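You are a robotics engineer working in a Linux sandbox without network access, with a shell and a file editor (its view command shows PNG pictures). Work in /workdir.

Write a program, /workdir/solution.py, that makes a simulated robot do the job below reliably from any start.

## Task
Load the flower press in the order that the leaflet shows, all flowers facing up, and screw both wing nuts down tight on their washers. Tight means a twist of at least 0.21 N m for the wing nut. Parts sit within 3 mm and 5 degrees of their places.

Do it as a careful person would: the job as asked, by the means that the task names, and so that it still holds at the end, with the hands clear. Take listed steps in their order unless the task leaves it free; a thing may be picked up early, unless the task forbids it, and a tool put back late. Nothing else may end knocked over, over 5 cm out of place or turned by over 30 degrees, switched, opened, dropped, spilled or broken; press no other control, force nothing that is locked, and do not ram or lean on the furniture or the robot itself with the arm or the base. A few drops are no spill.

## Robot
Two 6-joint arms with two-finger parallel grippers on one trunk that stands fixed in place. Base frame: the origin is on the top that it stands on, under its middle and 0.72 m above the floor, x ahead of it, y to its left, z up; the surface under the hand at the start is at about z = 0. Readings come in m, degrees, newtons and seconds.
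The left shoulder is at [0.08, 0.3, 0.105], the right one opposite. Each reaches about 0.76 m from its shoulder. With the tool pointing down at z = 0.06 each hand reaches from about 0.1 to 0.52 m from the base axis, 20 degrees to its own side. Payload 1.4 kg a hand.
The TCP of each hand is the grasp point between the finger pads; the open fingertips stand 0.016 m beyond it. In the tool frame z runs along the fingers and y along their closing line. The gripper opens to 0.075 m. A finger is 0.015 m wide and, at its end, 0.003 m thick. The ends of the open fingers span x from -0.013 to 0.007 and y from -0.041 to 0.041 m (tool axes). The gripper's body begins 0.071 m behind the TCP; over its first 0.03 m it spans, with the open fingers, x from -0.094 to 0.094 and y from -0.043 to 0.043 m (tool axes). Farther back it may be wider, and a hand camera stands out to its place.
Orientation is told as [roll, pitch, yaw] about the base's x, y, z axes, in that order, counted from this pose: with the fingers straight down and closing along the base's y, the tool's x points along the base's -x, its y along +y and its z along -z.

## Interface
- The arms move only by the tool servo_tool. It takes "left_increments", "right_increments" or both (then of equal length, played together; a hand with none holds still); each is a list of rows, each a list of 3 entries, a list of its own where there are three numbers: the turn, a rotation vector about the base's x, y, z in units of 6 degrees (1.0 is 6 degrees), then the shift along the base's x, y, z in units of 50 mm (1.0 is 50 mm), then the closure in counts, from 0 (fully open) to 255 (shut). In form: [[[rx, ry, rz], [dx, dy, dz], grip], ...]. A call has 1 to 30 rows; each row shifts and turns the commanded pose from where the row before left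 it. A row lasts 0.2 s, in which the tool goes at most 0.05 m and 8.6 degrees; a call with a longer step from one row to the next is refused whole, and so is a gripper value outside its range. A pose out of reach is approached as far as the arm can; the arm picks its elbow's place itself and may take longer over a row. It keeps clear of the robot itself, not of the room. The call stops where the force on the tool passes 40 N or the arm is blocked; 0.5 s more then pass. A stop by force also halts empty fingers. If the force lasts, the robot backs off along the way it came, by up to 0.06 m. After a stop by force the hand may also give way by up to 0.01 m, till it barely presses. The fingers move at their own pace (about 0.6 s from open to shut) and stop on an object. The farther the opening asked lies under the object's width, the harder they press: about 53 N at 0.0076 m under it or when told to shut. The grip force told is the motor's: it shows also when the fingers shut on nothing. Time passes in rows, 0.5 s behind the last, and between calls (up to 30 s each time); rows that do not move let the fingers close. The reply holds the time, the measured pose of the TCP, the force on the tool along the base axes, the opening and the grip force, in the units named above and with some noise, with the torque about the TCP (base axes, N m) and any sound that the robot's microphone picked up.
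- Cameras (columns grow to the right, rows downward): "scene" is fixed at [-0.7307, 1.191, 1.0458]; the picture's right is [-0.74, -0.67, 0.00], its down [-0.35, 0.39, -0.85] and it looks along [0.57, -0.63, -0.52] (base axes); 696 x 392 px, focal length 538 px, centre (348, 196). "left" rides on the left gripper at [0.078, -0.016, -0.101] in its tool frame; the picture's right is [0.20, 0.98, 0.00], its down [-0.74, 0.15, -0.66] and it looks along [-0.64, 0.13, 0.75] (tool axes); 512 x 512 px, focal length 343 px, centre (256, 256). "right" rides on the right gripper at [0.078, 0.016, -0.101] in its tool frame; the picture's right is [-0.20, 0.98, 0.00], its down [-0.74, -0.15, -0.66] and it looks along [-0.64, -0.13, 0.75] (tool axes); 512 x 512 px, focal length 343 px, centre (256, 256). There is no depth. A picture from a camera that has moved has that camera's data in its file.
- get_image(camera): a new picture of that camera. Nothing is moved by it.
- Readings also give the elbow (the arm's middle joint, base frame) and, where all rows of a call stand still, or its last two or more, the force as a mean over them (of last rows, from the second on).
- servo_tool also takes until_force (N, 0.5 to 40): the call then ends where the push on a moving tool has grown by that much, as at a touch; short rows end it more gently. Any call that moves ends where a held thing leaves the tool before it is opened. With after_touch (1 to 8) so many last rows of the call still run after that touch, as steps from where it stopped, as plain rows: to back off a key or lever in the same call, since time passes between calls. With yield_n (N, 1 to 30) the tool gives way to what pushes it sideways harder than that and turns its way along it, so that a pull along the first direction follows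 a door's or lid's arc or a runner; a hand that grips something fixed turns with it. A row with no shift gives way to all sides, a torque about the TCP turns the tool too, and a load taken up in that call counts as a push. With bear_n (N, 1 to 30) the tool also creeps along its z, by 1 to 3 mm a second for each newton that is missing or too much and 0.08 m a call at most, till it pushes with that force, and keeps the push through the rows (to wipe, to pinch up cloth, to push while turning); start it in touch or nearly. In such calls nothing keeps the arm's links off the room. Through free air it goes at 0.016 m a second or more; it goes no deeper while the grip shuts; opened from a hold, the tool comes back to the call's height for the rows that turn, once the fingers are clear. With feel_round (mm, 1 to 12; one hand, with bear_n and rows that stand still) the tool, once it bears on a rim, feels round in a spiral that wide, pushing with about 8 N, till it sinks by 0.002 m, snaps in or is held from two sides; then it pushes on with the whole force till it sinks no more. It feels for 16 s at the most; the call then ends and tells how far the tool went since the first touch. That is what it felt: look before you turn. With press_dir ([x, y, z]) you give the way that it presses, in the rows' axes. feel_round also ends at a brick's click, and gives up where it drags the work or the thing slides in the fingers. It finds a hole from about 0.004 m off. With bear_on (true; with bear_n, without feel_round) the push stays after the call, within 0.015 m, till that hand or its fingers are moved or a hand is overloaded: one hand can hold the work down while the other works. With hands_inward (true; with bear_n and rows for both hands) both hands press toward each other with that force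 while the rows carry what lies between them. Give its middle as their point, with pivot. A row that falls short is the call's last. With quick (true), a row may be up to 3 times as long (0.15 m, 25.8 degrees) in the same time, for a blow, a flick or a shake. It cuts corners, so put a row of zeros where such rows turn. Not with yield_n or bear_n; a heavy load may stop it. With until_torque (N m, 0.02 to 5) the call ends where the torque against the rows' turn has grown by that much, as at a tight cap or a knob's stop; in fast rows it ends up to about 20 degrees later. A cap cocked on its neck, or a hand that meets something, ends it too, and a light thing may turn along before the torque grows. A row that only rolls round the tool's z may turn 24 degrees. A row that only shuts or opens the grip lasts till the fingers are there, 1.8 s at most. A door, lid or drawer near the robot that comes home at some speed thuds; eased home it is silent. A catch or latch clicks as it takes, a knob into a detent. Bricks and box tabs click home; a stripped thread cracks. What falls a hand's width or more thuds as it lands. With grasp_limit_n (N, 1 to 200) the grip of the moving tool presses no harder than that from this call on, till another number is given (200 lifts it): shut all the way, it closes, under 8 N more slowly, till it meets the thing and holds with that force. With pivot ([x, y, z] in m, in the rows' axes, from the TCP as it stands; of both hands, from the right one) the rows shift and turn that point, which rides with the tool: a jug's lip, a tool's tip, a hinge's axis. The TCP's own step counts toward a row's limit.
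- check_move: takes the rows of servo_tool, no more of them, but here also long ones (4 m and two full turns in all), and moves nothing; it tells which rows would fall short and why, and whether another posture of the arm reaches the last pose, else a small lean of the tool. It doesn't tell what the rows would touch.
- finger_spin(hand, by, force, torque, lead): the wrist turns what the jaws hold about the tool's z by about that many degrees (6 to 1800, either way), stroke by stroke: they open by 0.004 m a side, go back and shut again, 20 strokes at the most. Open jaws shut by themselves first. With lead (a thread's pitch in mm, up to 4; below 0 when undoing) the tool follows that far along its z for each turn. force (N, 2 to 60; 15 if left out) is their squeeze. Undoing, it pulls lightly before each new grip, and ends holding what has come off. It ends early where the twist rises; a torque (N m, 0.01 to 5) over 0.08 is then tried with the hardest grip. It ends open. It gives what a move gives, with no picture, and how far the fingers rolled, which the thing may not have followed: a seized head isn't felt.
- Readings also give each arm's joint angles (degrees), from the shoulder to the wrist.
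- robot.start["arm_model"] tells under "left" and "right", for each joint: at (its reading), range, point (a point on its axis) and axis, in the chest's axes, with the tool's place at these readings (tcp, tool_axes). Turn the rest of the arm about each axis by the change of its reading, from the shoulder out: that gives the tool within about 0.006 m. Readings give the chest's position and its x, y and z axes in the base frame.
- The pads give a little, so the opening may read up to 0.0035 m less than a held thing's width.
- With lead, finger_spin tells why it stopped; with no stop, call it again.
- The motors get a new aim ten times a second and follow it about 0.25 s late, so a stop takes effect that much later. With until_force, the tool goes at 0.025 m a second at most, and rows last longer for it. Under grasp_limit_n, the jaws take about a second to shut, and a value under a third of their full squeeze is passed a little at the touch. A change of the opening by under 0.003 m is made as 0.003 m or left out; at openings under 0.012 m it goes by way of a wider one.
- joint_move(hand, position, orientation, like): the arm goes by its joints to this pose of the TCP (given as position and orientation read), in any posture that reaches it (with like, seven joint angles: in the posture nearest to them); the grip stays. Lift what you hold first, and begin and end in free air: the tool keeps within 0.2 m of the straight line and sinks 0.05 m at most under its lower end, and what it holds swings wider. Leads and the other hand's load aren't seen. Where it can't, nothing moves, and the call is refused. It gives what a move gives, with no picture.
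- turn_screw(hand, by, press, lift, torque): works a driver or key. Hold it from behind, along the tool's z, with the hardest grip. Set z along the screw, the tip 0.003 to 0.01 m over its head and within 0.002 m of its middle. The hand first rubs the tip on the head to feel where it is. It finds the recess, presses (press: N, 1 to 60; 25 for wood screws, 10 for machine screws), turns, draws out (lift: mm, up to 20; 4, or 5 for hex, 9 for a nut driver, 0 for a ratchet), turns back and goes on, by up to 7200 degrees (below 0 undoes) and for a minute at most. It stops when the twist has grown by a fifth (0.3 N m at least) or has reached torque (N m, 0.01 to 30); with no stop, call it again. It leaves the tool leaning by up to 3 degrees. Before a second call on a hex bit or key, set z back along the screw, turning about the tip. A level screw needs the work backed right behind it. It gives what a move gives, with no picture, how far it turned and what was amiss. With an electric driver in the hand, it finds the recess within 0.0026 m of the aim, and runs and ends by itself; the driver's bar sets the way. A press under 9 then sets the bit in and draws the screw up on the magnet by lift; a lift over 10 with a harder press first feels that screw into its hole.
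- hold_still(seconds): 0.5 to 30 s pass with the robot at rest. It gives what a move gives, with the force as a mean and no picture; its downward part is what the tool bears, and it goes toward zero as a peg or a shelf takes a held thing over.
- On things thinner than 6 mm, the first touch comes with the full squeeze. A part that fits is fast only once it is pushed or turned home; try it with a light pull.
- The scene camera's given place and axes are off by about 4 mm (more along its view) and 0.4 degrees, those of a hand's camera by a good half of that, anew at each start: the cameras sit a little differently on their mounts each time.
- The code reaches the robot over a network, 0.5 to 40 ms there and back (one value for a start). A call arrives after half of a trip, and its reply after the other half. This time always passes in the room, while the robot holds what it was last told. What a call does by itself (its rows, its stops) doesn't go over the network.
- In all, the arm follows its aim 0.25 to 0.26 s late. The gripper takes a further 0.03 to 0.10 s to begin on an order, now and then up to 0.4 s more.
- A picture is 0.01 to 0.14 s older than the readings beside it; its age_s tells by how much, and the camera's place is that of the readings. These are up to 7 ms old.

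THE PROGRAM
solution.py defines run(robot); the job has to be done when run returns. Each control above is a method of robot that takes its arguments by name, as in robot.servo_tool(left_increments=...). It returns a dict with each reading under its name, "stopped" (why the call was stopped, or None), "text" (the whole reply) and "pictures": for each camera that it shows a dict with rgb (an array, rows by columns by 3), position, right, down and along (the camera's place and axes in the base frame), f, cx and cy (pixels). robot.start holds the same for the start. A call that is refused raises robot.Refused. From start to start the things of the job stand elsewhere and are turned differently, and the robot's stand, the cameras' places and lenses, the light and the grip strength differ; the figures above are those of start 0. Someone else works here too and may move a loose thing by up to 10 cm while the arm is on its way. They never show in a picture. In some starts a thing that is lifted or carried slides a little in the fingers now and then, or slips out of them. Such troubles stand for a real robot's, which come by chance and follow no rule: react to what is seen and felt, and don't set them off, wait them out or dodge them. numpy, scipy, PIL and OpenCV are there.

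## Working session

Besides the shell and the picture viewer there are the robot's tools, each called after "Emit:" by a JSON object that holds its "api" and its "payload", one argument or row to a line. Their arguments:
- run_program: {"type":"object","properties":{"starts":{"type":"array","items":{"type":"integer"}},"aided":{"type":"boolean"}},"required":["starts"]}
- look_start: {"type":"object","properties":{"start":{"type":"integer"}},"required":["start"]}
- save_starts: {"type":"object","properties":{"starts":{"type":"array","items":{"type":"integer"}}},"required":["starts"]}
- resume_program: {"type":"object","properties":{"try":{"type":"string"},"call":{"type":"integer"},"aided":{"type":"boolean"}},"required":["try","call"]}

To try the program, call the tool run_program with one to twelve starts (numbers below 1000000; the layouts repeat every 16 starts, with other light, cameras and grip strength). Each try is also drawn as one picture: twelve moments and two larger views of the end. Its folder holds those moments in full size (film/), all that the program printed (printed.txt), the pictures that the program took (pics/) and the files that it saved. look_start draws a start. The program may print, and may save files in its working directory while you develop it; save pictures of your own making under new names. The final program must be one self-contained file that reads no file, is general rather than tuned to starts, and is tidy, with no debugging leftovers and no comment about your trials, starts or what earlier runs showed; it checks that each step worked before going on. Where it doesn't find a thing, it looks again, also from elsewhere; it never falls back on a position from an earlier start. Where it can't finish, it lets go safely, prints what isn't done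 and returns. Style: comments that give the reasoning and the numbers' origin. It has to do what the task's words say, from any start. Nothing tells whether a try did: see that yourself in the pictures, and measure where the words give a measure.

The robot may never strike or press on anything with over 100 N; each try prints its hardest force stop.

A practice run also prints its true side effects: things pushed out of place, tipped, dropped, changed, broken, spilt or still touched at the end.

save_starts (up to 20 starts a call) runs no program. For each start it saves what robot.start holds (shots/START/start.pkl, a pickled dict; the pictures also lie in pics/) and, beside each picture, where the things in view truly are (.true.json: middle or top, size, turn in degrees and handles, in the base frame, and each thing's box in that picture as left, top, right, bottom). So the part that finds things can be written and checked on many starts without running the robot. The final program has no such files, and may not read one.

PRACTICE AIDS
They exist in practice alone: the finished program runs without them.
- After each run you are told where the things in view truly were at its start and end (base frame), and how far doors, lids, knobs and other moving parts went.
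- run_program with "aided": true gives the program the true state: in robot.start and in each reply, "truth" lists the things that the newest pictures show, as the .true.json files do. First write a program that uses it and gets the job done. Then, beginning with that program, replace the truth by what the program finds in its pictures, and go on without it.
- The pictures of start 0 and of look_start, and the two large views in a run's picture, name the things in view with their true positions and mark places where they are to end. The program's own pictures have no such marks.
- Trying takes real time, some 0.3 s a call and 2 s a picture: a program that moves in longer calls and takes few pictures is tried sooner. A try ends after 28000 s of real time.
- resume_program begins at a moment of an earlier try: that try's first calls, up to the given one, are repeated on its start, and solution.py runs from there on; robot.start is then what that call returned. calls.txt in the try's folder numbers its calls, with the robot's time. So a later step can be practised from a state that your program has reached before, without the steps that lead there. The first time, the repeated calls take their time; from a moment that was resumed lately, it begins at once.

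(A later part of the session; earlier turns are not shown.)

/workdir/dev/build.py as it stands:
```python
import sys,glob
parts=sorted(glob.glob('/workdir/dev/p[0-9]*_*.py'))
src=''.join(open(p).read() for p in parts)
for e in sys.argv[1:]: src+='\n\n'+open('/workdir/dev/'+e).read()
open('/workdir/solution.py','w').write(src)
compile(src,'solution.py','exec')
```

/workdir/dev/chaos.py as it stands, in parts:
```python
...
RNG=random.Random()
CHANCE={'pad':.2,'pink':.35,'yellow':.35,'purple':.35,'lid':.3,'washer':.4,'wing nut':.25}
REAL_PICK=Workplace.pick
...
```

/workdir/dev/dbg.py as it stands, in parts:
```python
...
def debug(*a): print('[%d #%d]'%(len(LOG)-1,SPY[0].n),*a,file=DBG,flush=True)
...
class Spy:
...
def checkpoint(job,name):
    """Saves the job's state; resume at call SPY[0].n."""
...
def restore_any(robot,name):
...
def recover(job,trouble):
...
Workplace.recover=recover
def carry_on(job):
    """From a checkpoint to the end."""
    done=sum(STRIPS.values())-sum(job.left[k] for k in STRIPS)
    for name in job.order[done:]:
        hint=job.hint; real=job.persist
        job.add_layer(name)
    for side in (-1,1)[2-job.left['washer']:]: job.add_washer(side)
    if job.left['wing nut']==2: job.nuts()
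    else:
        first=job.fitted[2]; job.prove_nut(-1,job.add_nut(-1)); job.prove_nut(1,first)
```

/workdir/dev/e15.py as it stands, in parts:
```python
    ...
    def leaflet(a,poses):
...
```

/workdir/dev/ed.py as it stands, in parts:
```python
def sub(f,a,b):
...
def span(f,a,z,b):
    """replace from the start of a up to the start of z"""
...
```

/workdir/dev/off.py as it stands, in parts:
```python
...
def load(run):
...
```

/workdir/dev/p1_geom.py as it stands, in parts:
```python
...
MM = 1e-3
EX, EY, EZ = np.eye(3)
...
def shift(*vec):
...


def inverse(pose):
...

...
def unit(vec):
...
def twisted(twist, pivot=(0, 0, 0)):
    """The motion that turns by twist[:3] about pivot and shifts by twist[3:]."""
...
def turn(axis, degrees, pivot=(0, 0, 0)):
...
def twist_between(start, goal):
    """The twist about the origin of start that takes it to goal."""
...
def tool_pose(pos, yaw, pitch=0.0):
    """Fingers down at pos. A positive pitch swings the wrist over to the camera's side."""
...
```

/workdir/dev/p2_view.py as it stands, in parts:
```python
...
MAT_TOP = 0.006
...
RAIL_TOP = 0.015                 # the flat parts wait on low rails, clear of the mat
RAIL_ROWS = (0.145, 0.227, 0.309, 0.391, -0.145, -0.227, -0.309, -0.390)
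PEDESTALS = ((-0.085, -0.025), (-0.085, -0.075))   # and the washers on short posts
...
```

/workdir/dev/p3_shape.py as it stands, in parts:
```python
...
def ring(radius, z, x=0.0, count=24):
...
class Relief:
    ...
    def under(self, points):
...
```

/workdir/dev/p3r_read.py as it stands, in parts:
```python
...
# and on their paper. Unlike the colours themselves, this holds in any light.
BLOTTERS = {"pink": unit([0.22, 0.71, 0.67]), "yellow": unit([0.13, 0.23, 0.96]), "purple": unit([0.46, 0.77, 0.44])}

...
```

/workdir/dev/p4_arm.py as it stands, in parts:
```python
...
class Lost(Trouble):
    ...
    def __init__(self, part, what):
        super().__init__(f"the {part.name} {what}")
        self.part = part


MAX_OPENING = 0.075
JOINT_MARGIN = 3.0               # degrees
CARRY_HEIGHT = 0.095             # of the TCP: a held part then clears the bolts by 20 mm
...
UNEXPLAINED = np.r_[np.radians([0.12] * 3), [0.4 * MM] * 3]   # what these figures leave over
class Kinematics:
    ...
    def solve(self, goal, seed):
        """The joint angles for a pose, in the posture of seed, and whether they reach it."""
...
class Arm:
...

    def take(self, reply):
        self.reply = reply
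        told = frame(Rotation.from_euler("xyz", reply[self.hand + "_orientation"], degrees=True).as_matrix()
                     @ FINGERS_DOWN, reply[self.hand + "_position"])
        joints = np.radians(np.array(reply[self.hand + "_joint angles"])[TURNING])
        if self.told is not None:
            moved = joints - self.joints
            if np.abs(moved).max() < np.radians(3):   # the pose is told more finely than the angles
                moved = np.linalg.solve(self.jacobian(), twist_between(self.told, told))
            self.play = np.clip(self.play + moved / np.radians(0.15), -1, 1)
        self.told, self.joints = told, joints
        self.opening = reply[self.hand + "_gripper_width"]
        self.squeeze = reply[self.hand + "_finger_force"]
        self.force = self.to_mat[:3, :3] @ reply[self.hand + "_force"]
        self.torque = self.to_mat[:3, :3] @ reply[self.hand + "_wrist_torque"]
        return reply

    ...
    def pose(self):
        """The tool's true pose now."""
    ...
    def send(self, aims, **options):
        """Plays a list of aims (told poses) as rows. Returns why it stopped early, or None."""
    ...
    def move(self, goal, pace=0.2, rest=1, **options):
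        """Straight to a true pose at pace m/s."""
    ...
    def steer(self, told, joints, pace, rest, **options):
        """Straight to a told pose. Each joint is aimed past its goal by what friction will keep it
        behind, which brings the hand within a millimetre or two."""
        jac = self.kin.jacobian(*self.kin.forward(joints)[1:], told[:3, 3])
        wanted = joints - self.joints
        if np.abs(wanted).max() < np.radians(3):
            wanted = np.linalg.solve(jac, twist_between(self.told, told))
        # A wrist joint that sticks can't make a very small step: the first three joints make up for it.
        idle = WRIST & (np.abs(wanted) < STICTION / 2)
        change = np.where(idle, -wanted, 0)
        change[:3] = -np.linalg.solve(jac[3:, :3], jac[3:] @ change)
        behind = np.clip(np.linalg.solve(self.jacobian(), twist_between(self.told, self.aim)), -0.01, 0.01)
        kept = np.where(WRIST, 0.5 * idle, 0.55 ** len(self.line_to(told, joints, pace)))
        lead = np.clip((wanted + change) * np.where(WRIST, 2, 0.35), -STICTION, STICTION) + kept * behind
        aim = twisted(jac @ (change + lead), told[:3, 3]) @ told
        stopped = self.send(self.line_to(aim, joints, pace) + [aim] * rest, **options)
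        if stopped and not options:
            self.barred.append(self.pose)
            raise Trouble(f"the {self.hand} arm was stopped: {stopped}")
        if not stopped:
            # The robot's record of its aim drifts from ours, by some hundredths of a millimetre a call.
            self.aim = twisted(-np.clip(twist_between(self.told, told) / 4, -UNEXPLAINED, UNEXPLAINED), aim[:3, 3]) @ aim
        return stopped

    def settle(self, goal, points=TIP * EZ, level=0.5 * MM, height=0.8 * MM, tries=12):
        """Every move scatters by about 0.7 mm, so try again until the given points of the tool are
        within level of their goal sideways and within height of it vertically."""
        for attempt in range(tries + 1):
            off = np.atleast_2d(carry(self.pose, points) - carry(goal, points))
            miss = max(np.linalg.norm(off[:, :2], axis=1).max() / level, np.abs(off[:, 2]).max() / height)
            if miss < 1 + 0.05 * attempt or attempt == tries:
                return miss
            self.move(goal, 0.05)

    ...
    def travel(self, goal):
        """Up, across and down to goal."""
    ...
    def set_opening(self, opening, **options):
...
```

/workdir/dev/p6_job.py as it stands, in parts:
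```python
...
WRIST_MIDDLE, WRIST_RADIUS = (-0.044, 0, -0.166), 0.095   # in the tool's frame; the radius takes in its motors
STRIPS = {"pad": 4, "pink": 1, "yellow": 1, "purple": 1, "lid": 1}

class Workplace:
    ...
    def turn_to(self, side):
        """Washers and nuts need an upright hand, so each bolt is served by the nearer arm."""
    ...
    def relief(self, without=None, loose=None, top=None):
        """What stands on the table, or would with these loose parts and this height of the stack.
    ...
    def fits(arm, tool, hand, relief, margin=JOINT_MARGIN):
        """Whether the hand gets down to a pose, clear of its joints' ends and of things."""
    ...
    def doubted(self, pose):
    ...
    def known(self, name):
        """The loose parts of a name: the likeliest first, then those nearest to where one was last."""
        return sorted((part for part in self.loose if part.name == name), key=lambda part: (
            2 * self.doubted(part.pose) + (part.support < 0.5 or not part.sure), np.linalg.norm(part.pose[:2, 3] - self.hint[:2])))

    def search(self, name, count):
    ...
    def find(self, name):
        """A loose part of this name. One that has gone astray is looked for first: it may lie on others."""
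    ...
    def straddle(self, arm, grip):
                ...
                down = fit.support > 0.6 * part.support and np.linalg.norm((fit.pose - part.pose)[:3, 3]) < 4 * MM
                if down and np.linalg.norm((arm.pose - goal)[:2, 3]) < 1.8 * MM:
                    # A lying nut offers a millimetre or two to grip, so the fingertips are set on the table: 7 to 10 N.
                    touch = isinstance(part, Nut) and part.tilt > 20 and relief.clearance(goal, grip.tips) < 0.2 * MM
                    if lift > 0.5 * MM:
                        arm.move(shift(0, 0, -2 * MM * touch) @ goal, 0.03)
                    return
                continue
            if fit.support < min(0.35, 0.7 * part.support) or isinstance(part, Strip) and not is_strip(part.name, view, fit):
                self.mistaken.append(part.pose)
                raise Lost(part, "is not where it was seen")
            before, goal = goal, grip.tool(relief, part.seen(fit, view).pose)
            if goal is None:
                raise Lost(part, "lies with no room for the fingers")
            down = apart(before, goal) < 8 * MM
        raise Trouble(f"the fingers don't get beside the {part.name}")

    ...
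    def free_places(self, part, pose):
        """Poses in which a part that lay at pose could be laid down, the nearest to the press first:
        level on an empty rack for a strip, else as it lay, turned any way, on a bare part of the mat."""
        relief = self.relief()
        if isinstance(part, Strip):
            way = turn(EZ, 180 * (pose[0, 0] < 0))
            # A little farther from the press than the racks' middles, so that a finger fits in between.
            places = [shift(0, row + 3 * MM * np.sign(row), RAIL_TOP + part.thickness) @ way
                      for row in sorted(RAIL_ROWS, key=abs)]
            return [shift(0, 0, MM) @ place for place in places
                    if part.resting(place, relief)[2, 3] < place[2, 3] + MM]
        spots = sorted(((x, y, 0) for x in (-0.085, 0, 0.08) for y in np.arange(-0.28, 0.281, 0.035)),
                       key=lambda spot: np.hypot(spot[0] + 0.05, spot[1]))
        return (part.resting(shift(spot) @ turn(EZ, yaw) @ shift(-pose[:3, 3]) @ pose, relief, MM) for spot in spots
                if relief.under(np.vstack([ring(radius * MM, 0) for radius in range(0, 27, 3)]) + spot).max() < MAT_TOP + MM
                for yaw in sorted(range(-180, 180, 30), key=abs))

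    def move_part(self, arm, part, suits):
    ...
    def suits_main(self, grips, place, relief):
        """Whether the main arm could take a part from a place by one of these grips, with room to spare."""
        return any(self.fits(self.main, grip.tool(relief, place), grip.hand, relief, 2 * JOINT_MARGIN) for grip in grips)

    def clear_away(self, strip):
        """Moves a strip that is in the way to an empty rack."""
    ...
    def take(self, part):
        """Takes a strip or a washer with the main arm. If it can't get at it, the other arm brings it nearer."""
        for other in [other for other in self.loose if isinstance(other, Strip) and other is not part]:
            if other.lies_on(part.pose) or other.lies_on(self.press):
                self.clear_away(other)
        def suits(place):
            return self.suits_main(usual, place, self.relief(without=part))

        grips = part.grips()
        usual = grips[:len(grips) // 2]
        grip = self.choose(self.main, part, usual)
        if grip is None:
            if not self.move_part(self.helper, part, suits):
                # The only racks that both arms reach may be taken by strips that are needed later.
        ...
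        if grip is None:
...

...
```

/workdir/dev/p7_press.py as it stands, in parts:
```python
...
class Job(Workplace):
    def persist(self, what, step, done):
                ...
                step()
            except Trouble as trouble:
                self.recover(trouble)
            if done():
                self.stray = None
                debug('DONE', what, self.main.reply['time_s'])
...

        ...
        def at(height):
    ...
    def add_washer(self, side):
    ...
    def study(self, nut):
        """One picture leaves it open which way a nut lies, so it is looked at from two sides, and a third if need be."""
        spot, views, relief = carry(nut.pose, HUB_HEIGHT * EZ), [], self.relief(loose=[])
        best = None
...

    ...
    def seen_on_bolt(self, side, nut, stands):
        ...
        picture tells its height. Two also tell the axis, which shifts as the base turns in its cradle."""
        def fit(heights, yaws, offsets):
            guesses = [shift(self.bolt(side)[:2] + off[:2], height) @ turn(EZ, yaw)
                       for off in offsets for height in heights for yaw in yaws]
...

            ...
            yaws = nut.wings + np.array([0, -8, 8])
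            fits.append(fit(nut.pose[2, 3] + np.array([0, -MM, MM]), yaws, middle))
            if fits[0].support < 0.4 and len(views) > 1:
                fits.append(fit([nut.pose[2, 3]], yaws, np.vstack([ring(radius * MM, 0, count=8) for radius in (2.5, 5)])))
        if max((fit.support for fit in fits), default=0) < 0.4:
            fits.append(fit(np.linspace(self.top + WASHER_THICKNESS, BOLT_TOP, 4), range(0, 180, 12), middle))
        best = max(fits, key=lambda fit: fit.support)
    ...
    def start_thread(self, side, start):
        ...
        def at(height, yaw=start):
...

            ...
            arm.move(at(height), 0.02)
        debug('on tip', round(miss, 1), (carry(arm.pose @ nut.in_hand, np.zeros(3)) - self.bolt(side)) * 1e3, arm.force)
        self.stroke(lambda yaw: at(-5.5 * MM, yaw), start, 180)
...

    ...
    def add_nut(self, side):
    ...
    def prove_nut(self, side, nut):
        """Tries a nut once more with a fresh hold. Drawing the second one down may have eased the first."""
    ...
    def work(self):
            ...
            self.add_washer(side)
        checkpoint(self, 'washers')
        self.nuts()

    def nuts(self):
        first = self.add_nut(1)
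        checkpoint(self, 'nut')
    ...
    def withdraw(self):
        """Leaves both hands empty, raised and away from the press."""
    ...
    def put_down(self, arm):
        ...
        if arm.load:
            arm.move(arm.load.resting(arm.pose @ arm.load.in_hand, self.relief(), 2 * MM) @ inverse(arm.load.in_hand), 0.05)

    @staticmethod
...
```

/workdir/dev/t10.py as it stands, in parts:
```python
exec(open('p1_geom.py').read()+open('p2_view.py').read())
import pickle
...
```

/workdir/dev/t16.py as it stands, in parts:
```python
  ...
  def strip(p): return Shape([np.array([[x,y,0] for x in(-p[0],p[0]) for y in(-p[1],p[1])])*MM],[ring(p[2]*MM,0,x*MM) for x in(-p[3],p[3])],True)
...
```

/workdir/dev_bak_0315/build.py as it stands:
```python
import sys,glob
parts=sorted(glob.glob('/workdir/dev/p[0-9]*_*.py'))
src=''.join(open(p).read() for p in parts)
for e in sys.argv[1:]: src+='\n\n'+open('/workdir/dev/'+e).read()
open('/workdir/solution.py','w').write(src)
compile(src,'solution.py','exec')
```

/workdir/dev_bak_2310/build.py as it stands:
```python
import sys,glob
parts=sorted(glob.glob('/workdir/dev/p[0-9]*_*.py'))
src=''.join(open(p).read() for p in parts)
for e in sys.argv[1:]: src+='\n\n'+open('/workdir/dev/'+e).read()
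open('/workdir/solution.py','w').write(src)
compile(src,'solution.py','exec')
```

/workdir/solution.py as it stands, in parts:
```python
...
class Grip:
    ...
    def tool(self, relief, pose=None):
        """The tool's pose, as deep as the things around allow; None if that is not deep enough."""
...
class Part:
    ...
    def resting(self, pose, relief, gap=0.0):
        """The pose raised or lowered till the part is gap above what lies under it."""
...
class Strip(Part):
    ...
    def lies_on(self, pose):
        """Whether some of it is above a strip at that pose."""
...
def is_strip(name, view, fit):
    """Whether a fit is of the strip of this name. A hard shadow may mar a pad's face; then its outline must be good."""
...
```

```bash
cd /workdir/dev; cat > e20.py <<'E'
SPOTS=[(-0.062,0.02),(0.005,0.03)]
def run(robot):
    robot=Spy(robot); job=restore_any(robot,'lid')
    try:
        for side,(x,y) in zip((-1,1),SPOTS):
            job.turn_to(side)
            w=job.find('washer'); job.take(w); arm=job.main
            arm.travel(tool_pose((x,y,.095),-90*arm.side)); arm.load=None; arm.set_opening(.05); arm.send([arm.aim]*4)
            job.stray='washer'; debug('DROPPED',x,y)
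            job.add_washer(side)
    except Trouble as e: print('TROUBLE',e); debug('TROUBLE',e)
    job.withdraw()
E
python3 build.py dbg.py e20.py; head -3 /workdir/runs/046_start186/calls.txt
```

```text
1 2.9 s servo_tool
2 3.0 s check_move
3 5.3 s servo_tool
```

Emit:
{"api": "resume_program", "payload": {
  "try": "046_start186",
  "call": 331
}}

```text
start 186: the program ran to its end; ended at 460 s after 63 calls; force stops 0; side effects: none; picture: runs/047_start186/film.png
truly, at the start (base frame, m): corrugated card pad middle [0.275, 0.195, 0.017], turned 0.0 degrees; flower blotter middle [0.275, -0.177, 0.016], turned 0.0 degrees; corrugated card pad middle [0.275, 0.277, 0.017], turned 0.0 degrees; flower blotter middle [0.275, -0.259, 0.016], turned 0.0 degrees; corrugated card pad middle [0.275, 0.359, 0.017], turned 0.0 degrees; flower blotter middle [0.275, -0.095, 0.016], turned 0.0 degrees; corrugated card pad middle [0.275, 0.441, 0.017], turned 0.0 degrees; flower press lid middle [0.275, -0.34, 0.02], turned 0.0 degrees; wing nut middle [0.07, -0.048, 0.005], turned 121.0 degrees; wing nut middle [0.143, -0.013, 0.006], turned -48.0 degrees; flower press base middle [0.275, 0.05, 0.033], turned -90.0 degrees; project board middle [0.275, 0.05, 0.008], turned -90.0 degrees; leaflet middle [0.534, -0.014, 0.273], turned -94.0 degrees; yellow t-shirt middle [0.14, 0.64, 0.032], its own corners (two of the hem, then the upper outer ends) [[0.144, 0.561, 0.001], [0.141, 0.633, 0.001], [0.244, 0.679, 0.001], [0.065, 0.579, 0.001]], the middle of its top edge [0.165, 0.734, 0.002], 21% lying open; gift tag rack middle [0.715, -0.26, 0.147], turned 90.0 degrees; round gift tag middle [0.715, -0.26, 0.154], turned 90.0 degrees
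truly, at the end (base frame, m): corrugated card pad middle [0.275, 0.049, 0.02], turned -90.0 degrees; flower blotter middle [0.275, 0.05, 0.023], turned -90.0 degrees; corrugated card pad middle [0.274, 0.051, 0.026], turned -90.0 degrees; flower blotter middle [0.274, 0.05, 0.029], turned -90.0 degrees; corrugated card pad middle [0.276, 0.051, 0.032], turned -90.0 degrees; corrugated card pad middle [0.276, 0.05, 0.037], turned -90.0 degrees; flower press lid middle [0.276, 0.051, 0.044], turned -90.0 degrees; washer middle [0.265, 0.053, 0.05], turned -90.0 degrees; washer middle [0.274, 0.133, 0.05], turned -22.0 degrees; wing nut middle [0.07, -0.048, 0.005], turned 121.0 degrees; wing nut middle [0.143, -0.013, 0.006], turned -48.0 degrees; yellow t-shirt middle [0.14, 0.64, 0.032], its own corners (two of the hem, then the upper outer ends) [[0.144, 0.561, 0.001], [0.141, 0.633, 0.001], [0.244, 0.679, 0.001], [0.065, 0.579, 0.001]], the middle of its top edge [0.165, 0.734, 0.002], 21% lying open; flower press base middle [0.275, 0.05, 0.033], turned -90.0 degrees; project board middle [0.275, 0.05, 0.008], turned -90.0 degrees
TROUBLE the right hand does not reach [0.01 0.03 0.1 ]
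```

```bash
cd /workdir/runs/047_start186; cut -c1-190 debug.txt | head -50; ls
```

```text
[-1 #331] restored /workdir/runs/046_start186/ck_lid.pkl
[1 #338] note washer [ -0.09   0.05  -0.   -85.05 -75.25  17.6 ] 0.61 78 0 False
[1 #338] note washer [ -0.09  -0.01   0.   -85.04 -25.33  17.59] 0.64 59 0 False
[1 #338] note washer [ -0.09  -0.03   0.   -85.05 -25.35  17.59] 0.63 57 1 False
[1 #338] note washer [ -0.06   0.06   0.   -85.05 -75.22  17.6 ] 0.62 78 1 False
[1 #340] grip left washer True 0 0 -90 [-85.05 -76.12  30.4 ] 29 0.002
[2 #343] hover washer [  0.01   0.07   0.   -85.3  -75.06  17.59] 0.49 [ 0.07  0.01 -0.   -0.25  0.16 -0.01] [ 0.09  0.2  -0.24 -0.55 -1.59  0.33] [-1.6  4.5  1.1]
[3 #345] down washer [ -0.1    0.17  -0.   -85.17 -74.89  17.59] 0.44 [-0.11  0.1   0.    0.12  0.17 -0.  ] [ 0.12 -0.05  0.2  -0.11  0.07 -0.73] [-0.4  0.8  0.8]
[3 #346] closed 0.0166 56.9 [-0.8  1.2  1.2]
[4 #347] gripped [-0.05 -0.01 -0.    0.71 -1.19  0.04] 0.53 [-126.89 -127.41   -0.17    0.29   -0.04   12.98]
[4 #351] DROPPED -0.062 0.02
[5 #354] note washer [  0.08   0.01  -0.   -61.1   22.58   7.6 ] 0.71 99 0 False
[5 #354] note washer [ -0.26  -0.05  -0.   -85.21 -24.57  17.6 ] 0.61 56 1 False
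[5 #354] note washer [ -0.26  -0.04  -0.   -85.2  -24.57  17.61] 0.61 56 1 False
[5 #354] note washer [  0.08   0.01  -0.   -61.09  22.57   7.6 ] 0.72 99 1 False
[5 #355] grip left washer True 0 0 -150 [-61.87  22.12  22.3 ] 36 0.002
[6 #358] hover washer [  0.12  -0.18   0.   -61.06  22.3    7.59] 0.51 [ 0.04 -0.19 -0.    0.03 -0.27 -0.01] [ 0.42 -0.1  -0.54 -0.57 -0.56 -1.12] [0.4 1.6 1.5]
[7 #361] down washer [  0.29  -0.33  -0.   -60.96  22.44   7.57] 0.34 [ 0.16 -0.15 -0.    0.11  0.14 -0.02] [-0.22  0.37  0.48  0.34 -0.46 -0.09] [-2.4  4.9 -1.2]
[7 #363] closed 0.0155 57.1 [ 1.6 -3.5  4.6]
[8 #364] gripped [ 0.   -0.   -0.    0.02 -0.3  -0.  ] 0.29 [173.72  47.07   0.1   -0.36   0.44  14.97]
[9 #368] track [-0.24  0.89 59.73  1.33 81.06 67.08] slip [ 0.25  0.89 -0.03 -1.5  -0.83 -2.44] 0.52 0.47
[10 #371] track [-8.14  5.48 59.63 -0.18 81.43 55.16] slip [-3.95  8.32  0.06 -1.5  -0.71 -2.76] 0.4 0.42
[10 #371] entered [-0.22  0.19] [-2.6]
[11 #376] washer [ 0.06  0.04  0.   -0.98  0.68 -0.4 ] 0.63
[11 #376] press [ -0.    -0.   -89.69   0.2   -0.18   0.  ] 0.48 [array([-0.36,  0.04]), array([-0.16,  0.04])]
[11 #376] DONE putting a washer on 431.9
[11 #378] grip right washer True 0 0 -270 [-85.04 -24.43  30.39] 26 0.002
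[12 #381] hover washer [ -0.15   0.04   0.   -85.08 -25.3   17.59] 0.57 [-0.05  0.05 -0.   -0.04  0.03 -0.01] [-0.18  0.34  0.31 -0.56 -1.36 -0.25] [1.3 0.4 2.2]
[13 #384] down washer [  0.04  -0.05  -0.   -85.18 -25.12  17.59] 0.64 [ 0.19 -0.09 -0.   -0.1   0.18  0.  ] [-0.4   0.01  0.1  -0.26 -0.37  0.14] [-2.3 -4.7  0.6]
[13 #385] closed 0.0166 56.6 [1.  6.1 4.4]
[14 #386] gripped [ 0.03 -0.02 -0.   -0.43  0.05  0.  ] 0.62 [-127.5   127.05   -0.44    0.4     0.01   12.31]
[14 #388] TROUBLE the right hand does not reach [0.01 0.03 0.1 ]
calls.txt
debug.txt
film
film.png
log.pkl
moves.pkl
pics
printed.txt
replies.txt
solution.py
```

View /workdir/runs/047_start186/film.png

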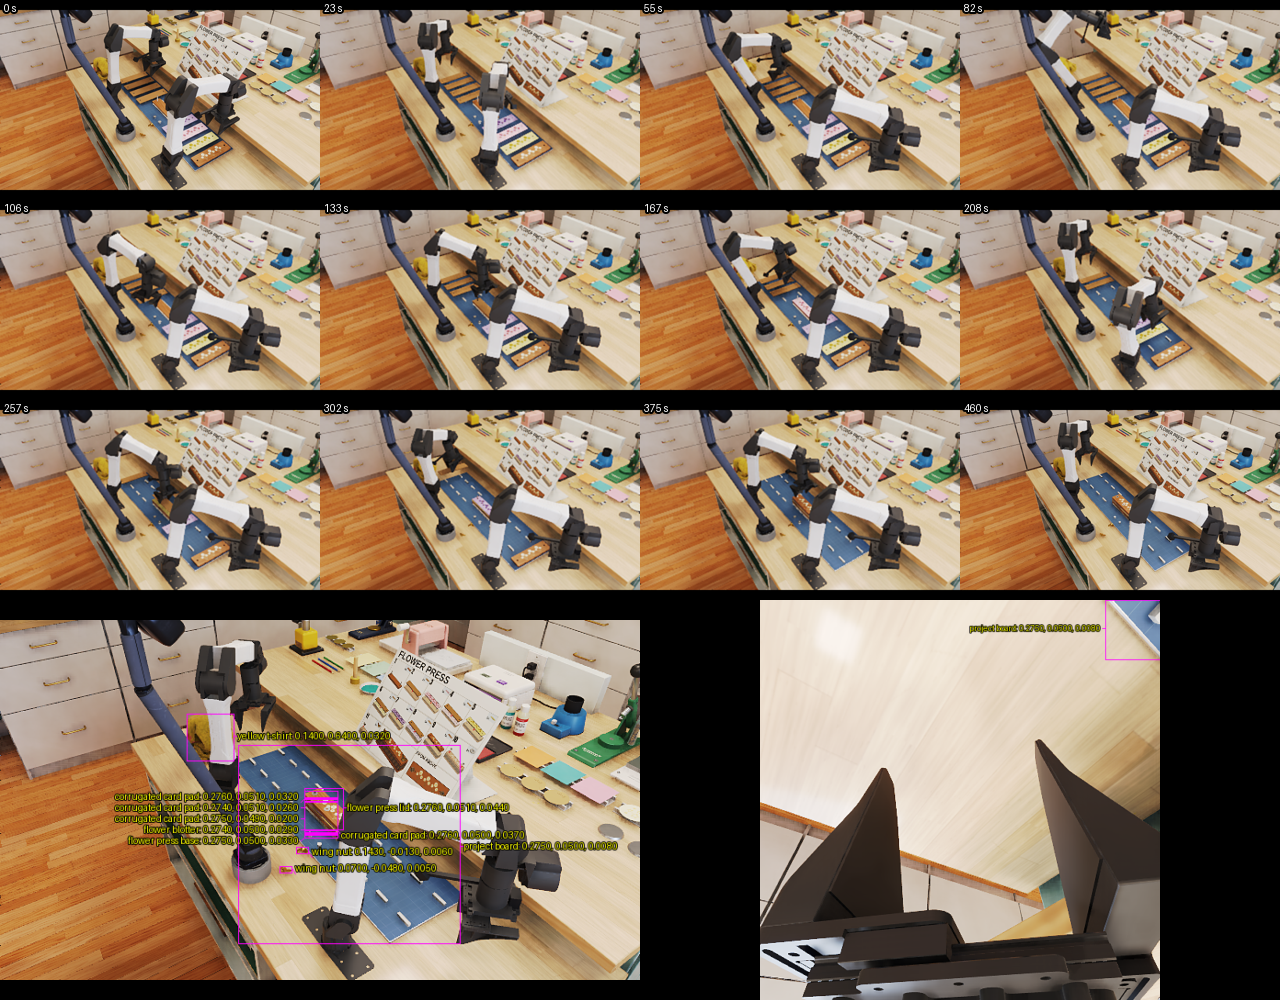

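```bash
cd /workdir/dev; cat > final.py <<'E'
"""Builds the tidy program: the parts without the practice-only lines."""
import glob,re
src=''.join(open(p).read() for p in sorted(glob.glob('/workdir/dev/p[0-9]*_*.py')))
src=''.join(l for l in src.splitlines(True) if not re.match(r'\s*(debug|checkpoint)\(',l))
assert 'debug' not in src and 'checkpoint' not in src
compile(src,'solution.py','exec')
open('/workdir/solution.py','w').write(src)
print(len(src.splitlines()),'lines')
E
cat > lint.py <<'E'
import ast,re,collections
src=open('/workdir/solution.py').read(); tree=ast.parse(src)
for i,l in enumerate(src.splitlines(),1):
    if len(l)>120: print('long',i,len(l),l.strip()[:70])
loads=collections.Counter()
for n in ast.walk(tree):
    if isinstance(n,ast.Name) and isinstance(n.ctx,ast.Load): loads[n.id]+=1
    if isinstance(n,ast.Attribute) and isinstance(n.ctx,ast.Load): loads[n.attr]+=1
for n in ast.walk(tree):
    if isinstance(n,(ast.FunctionDef,ast.ClassDef)) and not loads[n.name] and not n.name.startswith('__'): print('unused def',n.name)
    if isinstance(n,ast.Attribute) and isinstance(n.ctx,ast.Store) and not loads[n.attr]: print('unused attr',n.attr,n.lineno)
for n in tree.body:
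    if isinstance(n,ast.Assign):
        for m in ast.walk(n):
            if isinstance(m,ast.Name) and isinstance(m.ctx,ast.Store) and not loads[m.id]: print('unused global',m.id)
for f in ast.walk(tree):
    if isinstance(f,ast.FunctionDef):
        st={m.id for m in ast.walk(f) if isinstance(m,ast.Name) and isinstance(m.ctx,ast.Store)}|{a.arg for a in f.args.args}
        ld={m.id for m in ast.walk(f) if isinstance(m,ast.Name) and isinstance(m.ctx,ast.Load)}
        for v in st-ld-{'_','self'}: print('unused local',f.name,v)
E
python3 final.py; python3 lint.py; grep -n "information\|\.settle(\|\.told\b" /workdir/solution.py | grep -v "self.told\|  *told" | cut -c1-140
```

```text
2366 lines
long 973 121 self.aim = twisted(-np.clip(twist_between(self.told, told) / 4, -UNEXP
long 1638 131 2 * self.doubted(part.pose) + (part.support < 0.5 or not part.sure), n
long 1732 125 if fit.support < min(0.35, 0.7 * part.support) or isinstance(part, Str
long 1819 124 if relief.under(np.vstack([ring(radius * MM, 0) for radius in range(0,
long 1838 121 return any(self.fits(self.main, grip.tool(relief, place), grip.hand, r
long 2052 121 """One picture leaves it open which way a nut lies, so it is looked at
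long 2190 123 fits.append(fit([nut.pose[2, 3]], yaws, np.vstack([ring(radius * MM, 0
long 2347 124 arm.move(arm.load.resting(arm.pose @ arm.load.in_hand, self.relief(), 
unused def run
unused attr force 755
unused local start_thread miss
unused local step let_go
276:        """Refines a pose that is good to a third of a square. Returns it with its information
436:                self.information = jac.T @ (jac * trust[:, None])
437:                step = np.linalg.solve(self.information + prior,
802:            for age, (told, posture, seen, information) in enumerate(reversed(self.fixes[-60:])):
811:                weight = information / (1 + age / 15)
813:                    weight = weight / (1 + miss @ information @ miss / 40)
880:            seen, information = found
883:                               np.linalg.inv(np.linalg.inv(information) + np.diag(UNEXPLAINED ** 2))))
888:            leftover = np.linalg.solve(information + prior, information @ twist_between(expected, seen))
1718:                arm.settle(shift(0, 0, lift) @ goal, level=MM, height=0.6 * MM, tries=5)
1799:        arm.settle(goal, level=2 * MM, height=0.8 * MM, tries=3)
1965:            arm.settle(at(2 * MM), carry(part.in_hand, part.holes), 0.6 * MM, 1.2 * MM)
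2220:        miss = arm.settle(at(1.5 * MM), carry(nut.in_hand, nut.holes), 0.5 * MM, MM)
2272:        arm.settle(poses(first), [[0, side * 0.01, TIP] for side in (-1, 1)], level=0.9 * MM, tries=4)
```

```bash
cd /workdir/dev; cat > /tmp/fix.py <<'E'
from ed import *
s=open('p1_geom.py').read()
open('p1_geom.py','w').write('''"""Loads the flower press as its leaflet shows, and screws both wing nuts down tight.

1. The arms' readings are off by far more than the holes' clearance of a millimetre. So each arm
   first learns its errors from pictures of the grid on the mat, and goes on learning from every picture.
2. A hand's camera reads the order of the layers from the leaflet.
3. Each pad and blotter, the lid and the washers are found in the pictures, taken by their edges,
   measured in the hand and slid down the bolts. A look at the press then has to show them in place.
4. Each wing nut is stood up on the lid, set on its bolt and turned down till the twist is felt to be enough.

A step that fails is tried again, and a part that has slipped out or been moved is searched for.
"""

'''+s)
sub('p2_view.py','''RAIL_ROWS = (''','''RAIL_ROWS = (''')
sub('p3r_read.py','''BLOTTERS = {"pink": unit([0.22, 0.71, 0.67]), "yellow": unit([0.13, 0.23, 0.96]), "purple": unit([0.46, 0.77, 0.44])}''',
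'''BLOTTERS = {"pink blotter": unit([0.22, 0.71, 0.67]), "yellow blotter": unit([0.13, 0.23, 0.96]),
            "purple blotter": unit([0.46, 0.77, 0.44])}''')
sub('p6_job.py','''STRIPS = {"pad": 4, "pink": 1, "yellow": 1, "purple": 1, "lid": 1}''','''STRIPS = {"pad": 4, **dict.fromkeys(BLOTTERS, 1), "lid": 1}   # how many of each the kit has''')
sub('p3_shape.py','''                self.information = jac.T @ (jac * trust[:, None])
                step = np.linalg.solve(self.information + prior,
''','''                step = np.linalg.solve(jac.T @ (jac * trust[:, None]) + prior,
''')
sub('p4_arm.py','''        self.force = self.to_mat[:3, :3] @ reply[self.hand + "_force"]
''','''        debug_force(self, reply)
''')
sub('p4_arm.py','''    def take(self, reply):
        self.reply = reply
''','''    def take(self, reply):
''')
sub('p4_arm.py','''            self.aim = twisted(-np.clip(twist_between(self.told, told) / 4, -UNEXPLAINED, UNEXPLAINED), aim[:3, 3]) @ aim
''','''            drift = np.clip(twist_between(self.told, told) / 4, -UNEXPLAINED, UNEXPLAINED)
            self.aim = twisted(-drift, aim[:3, 3]) @ aim
''')
sub('p4_arm.py','''        for attempt in range(tries + 1):
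''','''        for attempt in range(tries):
''')
sub('p4_arm.py','''            if miss < 1 + 0.05 * attempt or attempt == tries:
                return miss
''','''            if miss < 1 + 0.05 * attempt:
                return
''')
sub('p6_job.py','''            2 * self.doubted(part.pose) + (part.support < 0.5 or not part.sure), np.linalg.norm(part.pose[:2, 3] - self.hint[:2])))
''','''            2 * self.doubted(part.pose) + (part.support < 0.5 or not part.sure),
            np.linalg.norm(part.pose[:2, 3] - self.hint[:2])))
''')
sub('p6_job.py','''            if fit.support < min(0.35, 0.7 * part.support) or isinstance(part, Strip) and not is_strip(part.name, view, fit):
''','''            if (fit.support < min(0.35, 0.7 * part.support)
                    or isinstance(part, Strip) and not is_strip(part.name, view, fit)):
''')
sub('p6_job.py','''        return (part.resting(shift(spot) @ turn(EZ, yaw) @ shift(-pose[:3, 3]) @ pose, relief, MM) for spot in spots
                if relief.under(np.vstack([ring(radius * MM, 0) for radius in range(0, 27, 3)]) + spot).max() < MAT_TOP + MM
                for yaw in sorted(range(-180, 180, 30), key=abs))
''','''        disc = np.vstack([ring(radius * MM, 0) for radius in range(0, 27, 3)])
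        return (part.resting(shift(spot) @ turn(EZ, yaw) @ shift(-pose[:3, 3]) @ pose, relief, MM)
                for spot in spots if relief.under(disc + spot).max() < MAT_TOP + MM
                for yaw in sorted(range(-180, 180, 30), key=abs))
''')
sub('p6_job.py','''        return any(self.fits(self.main, grip.tool(relief, place), grip.hand, relief, 2 * JOINT_MARGIN) for grip in grips)
''','''        return any(self.fits(self.main, grip.tool(relief, place), grip.hand, relief, 2 * JOINT_MARGIN)
                   for grip in grips)
''')
sub('p6_job.py','''        for other in [other for other in self.loose if isinstance(other, Strip) and other is not part]:
            if other.lies_on(part.pose) or other.lies_on(self.press):
                self.clear_away(other)
        def suits(place):
            return self.suits_main(usual, place, self.relief(without=part))

        grips''','''        def suits(place):
            return self.suits_main(usual, place, self.relief(without=part))

        for other in [other for other in self.loose if isinstance(other, Strip) and other is not part]:
            if other.lies_on(part.pose) or other.lies_on(self.press):
                self.clear_away(other)
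        grips''')
sub('p7_press.py','''        """One picture leaves it open which way a nut lies, so it is looked at from two sides, and a third if need be."""
''','''        """One picture leaves it open which way a nut lies, so it is looked at from two sides, or three."""
''')
sub('p7_press.py','''        def fit(heights, yaws, offsets):
''','''        def best_of(heights, yaws, offsets):
''')
sub('p7_press.py','''            fits.append(fit(nut.pose[2, 3] + np.array([0, -MM, MM]), yaws, middle))
''','''            fits.append(best_of(nut.pose[2, 3] + np.array([0, -MM, MM]), yaws, middle))
''')
sub('p7_press.py','''                fits.append(fit([nut.pose[2, 3]], yaws, np.vstack([ring(radius * MM, 0, count=8) for radius in (2.5, 5)])))
''','''                around = np.vstack([ring(radius * MM, 0, count=8) for radius in (2.5, 5)])
                fits.append(best_of([nut.pose[2, 3]], yaws, around))
''')
sub('p7_press.py','fits.append(fit(np.linspace(','fits.append(best_of(np.linspace(')
sub('p7_press.py','        miss = arm.settle(at(1.5','        arm.settle(at(1.5')
sub('p7_press.py',"debug('on tip', round(miss, 1), ","debug('on tip', ")
sub('p7_press.py','''        checkpoint(self, 'washers')
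        self.nuts()

    def nuts(self):
''','''        checkpoint(self, 'washers')
''')
sub('p7_press.py','''            arm.move(arm.load.resting(arm.pose @ arm.load.in_hand, self.relief(), 2 * MM) @ inverse(arm.load.in_hand), 0.05)
''','''            place = arm.load.resting(arm.pose @ arm.load.in_hand, self.relief(), 2 * MM)
            arm.move(place @ inverse(arm.load.in_hand), 0.05)
''')
span('p7_press.py','def run(robot):',None,'''def run(robot):
    job = None
    try:
        job = Job(robot)
        job.work()
        print("The press is loaded as the leaflet shows, and both wing nuts are tight.")
    except FAILURES as failure:
        print(f"Not finished: {failure}.")
        if job is None:
            print("Nothing has been fitted.")
        elif any(job.left.values()):
            print("Still to be fitted:", ", ".join(f"{count} x {name}" for name, count in job.left.items() if count))
    if job:
        job.withdraw()
''')
sub('p4_arm.py','''        self.part = part


MAX_OPENING''','''        self.part = part


FAILURES = (Trouble, np.linalg.LinAlgError)   # the latter from a picture that leaves a fit undetermined
MAX_OPENING''')
sub('p7_press.py','''                step()
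            except Trouble as trouble:
                self.recover(trouble)
''','''                step()
            except FAILURES as failure:
                self.recover(failure)
''')
sub('dbg.py','''SPY=[]
''','''def debug_force(a,reply): a.reply=reply; a.force=a.to_mat[:3,:3]@reply[a.hand+'_force']
SPY=[]
''')
sub('dbg.py','''def carry_on(job):''','''def nuts(job):
    first=job.add_nut(1); job.prove_nut(-1,job.add_nut(-1)); job.prove_nut(1,first)
Job.nuts=nuts
def carry_on(job):''')
sub('final.py',"(debug|checkpoint)\\(","(debug|debug_force|checkpoint)\\(")
sub('chaos.py',"'pink':.35,'yellow':.35,'purple':.35","'pink blotter':.35,'yellow blotter':.35,'purple blotter':.35")
E
PYTHONPATH=. python3 /tmp/fix.py; python3 final.py; python3 lint.py; grep -n "\.reply\|\"pink\"\|\"yellow\"" ../solution.py; grep -n -i "trial\|start [0-9]\|earlier run\|layout" ../solution.py
```

```text
2383 lines
unused def run
unused local step let_go
```

```bash
cd /workdir; cp solution.py final_v1.py; cp -r dev dev_bak_0520; md5sum solution.py
```

```text
98587cc7cd942189214e6d60ff802ded  solution.py
```

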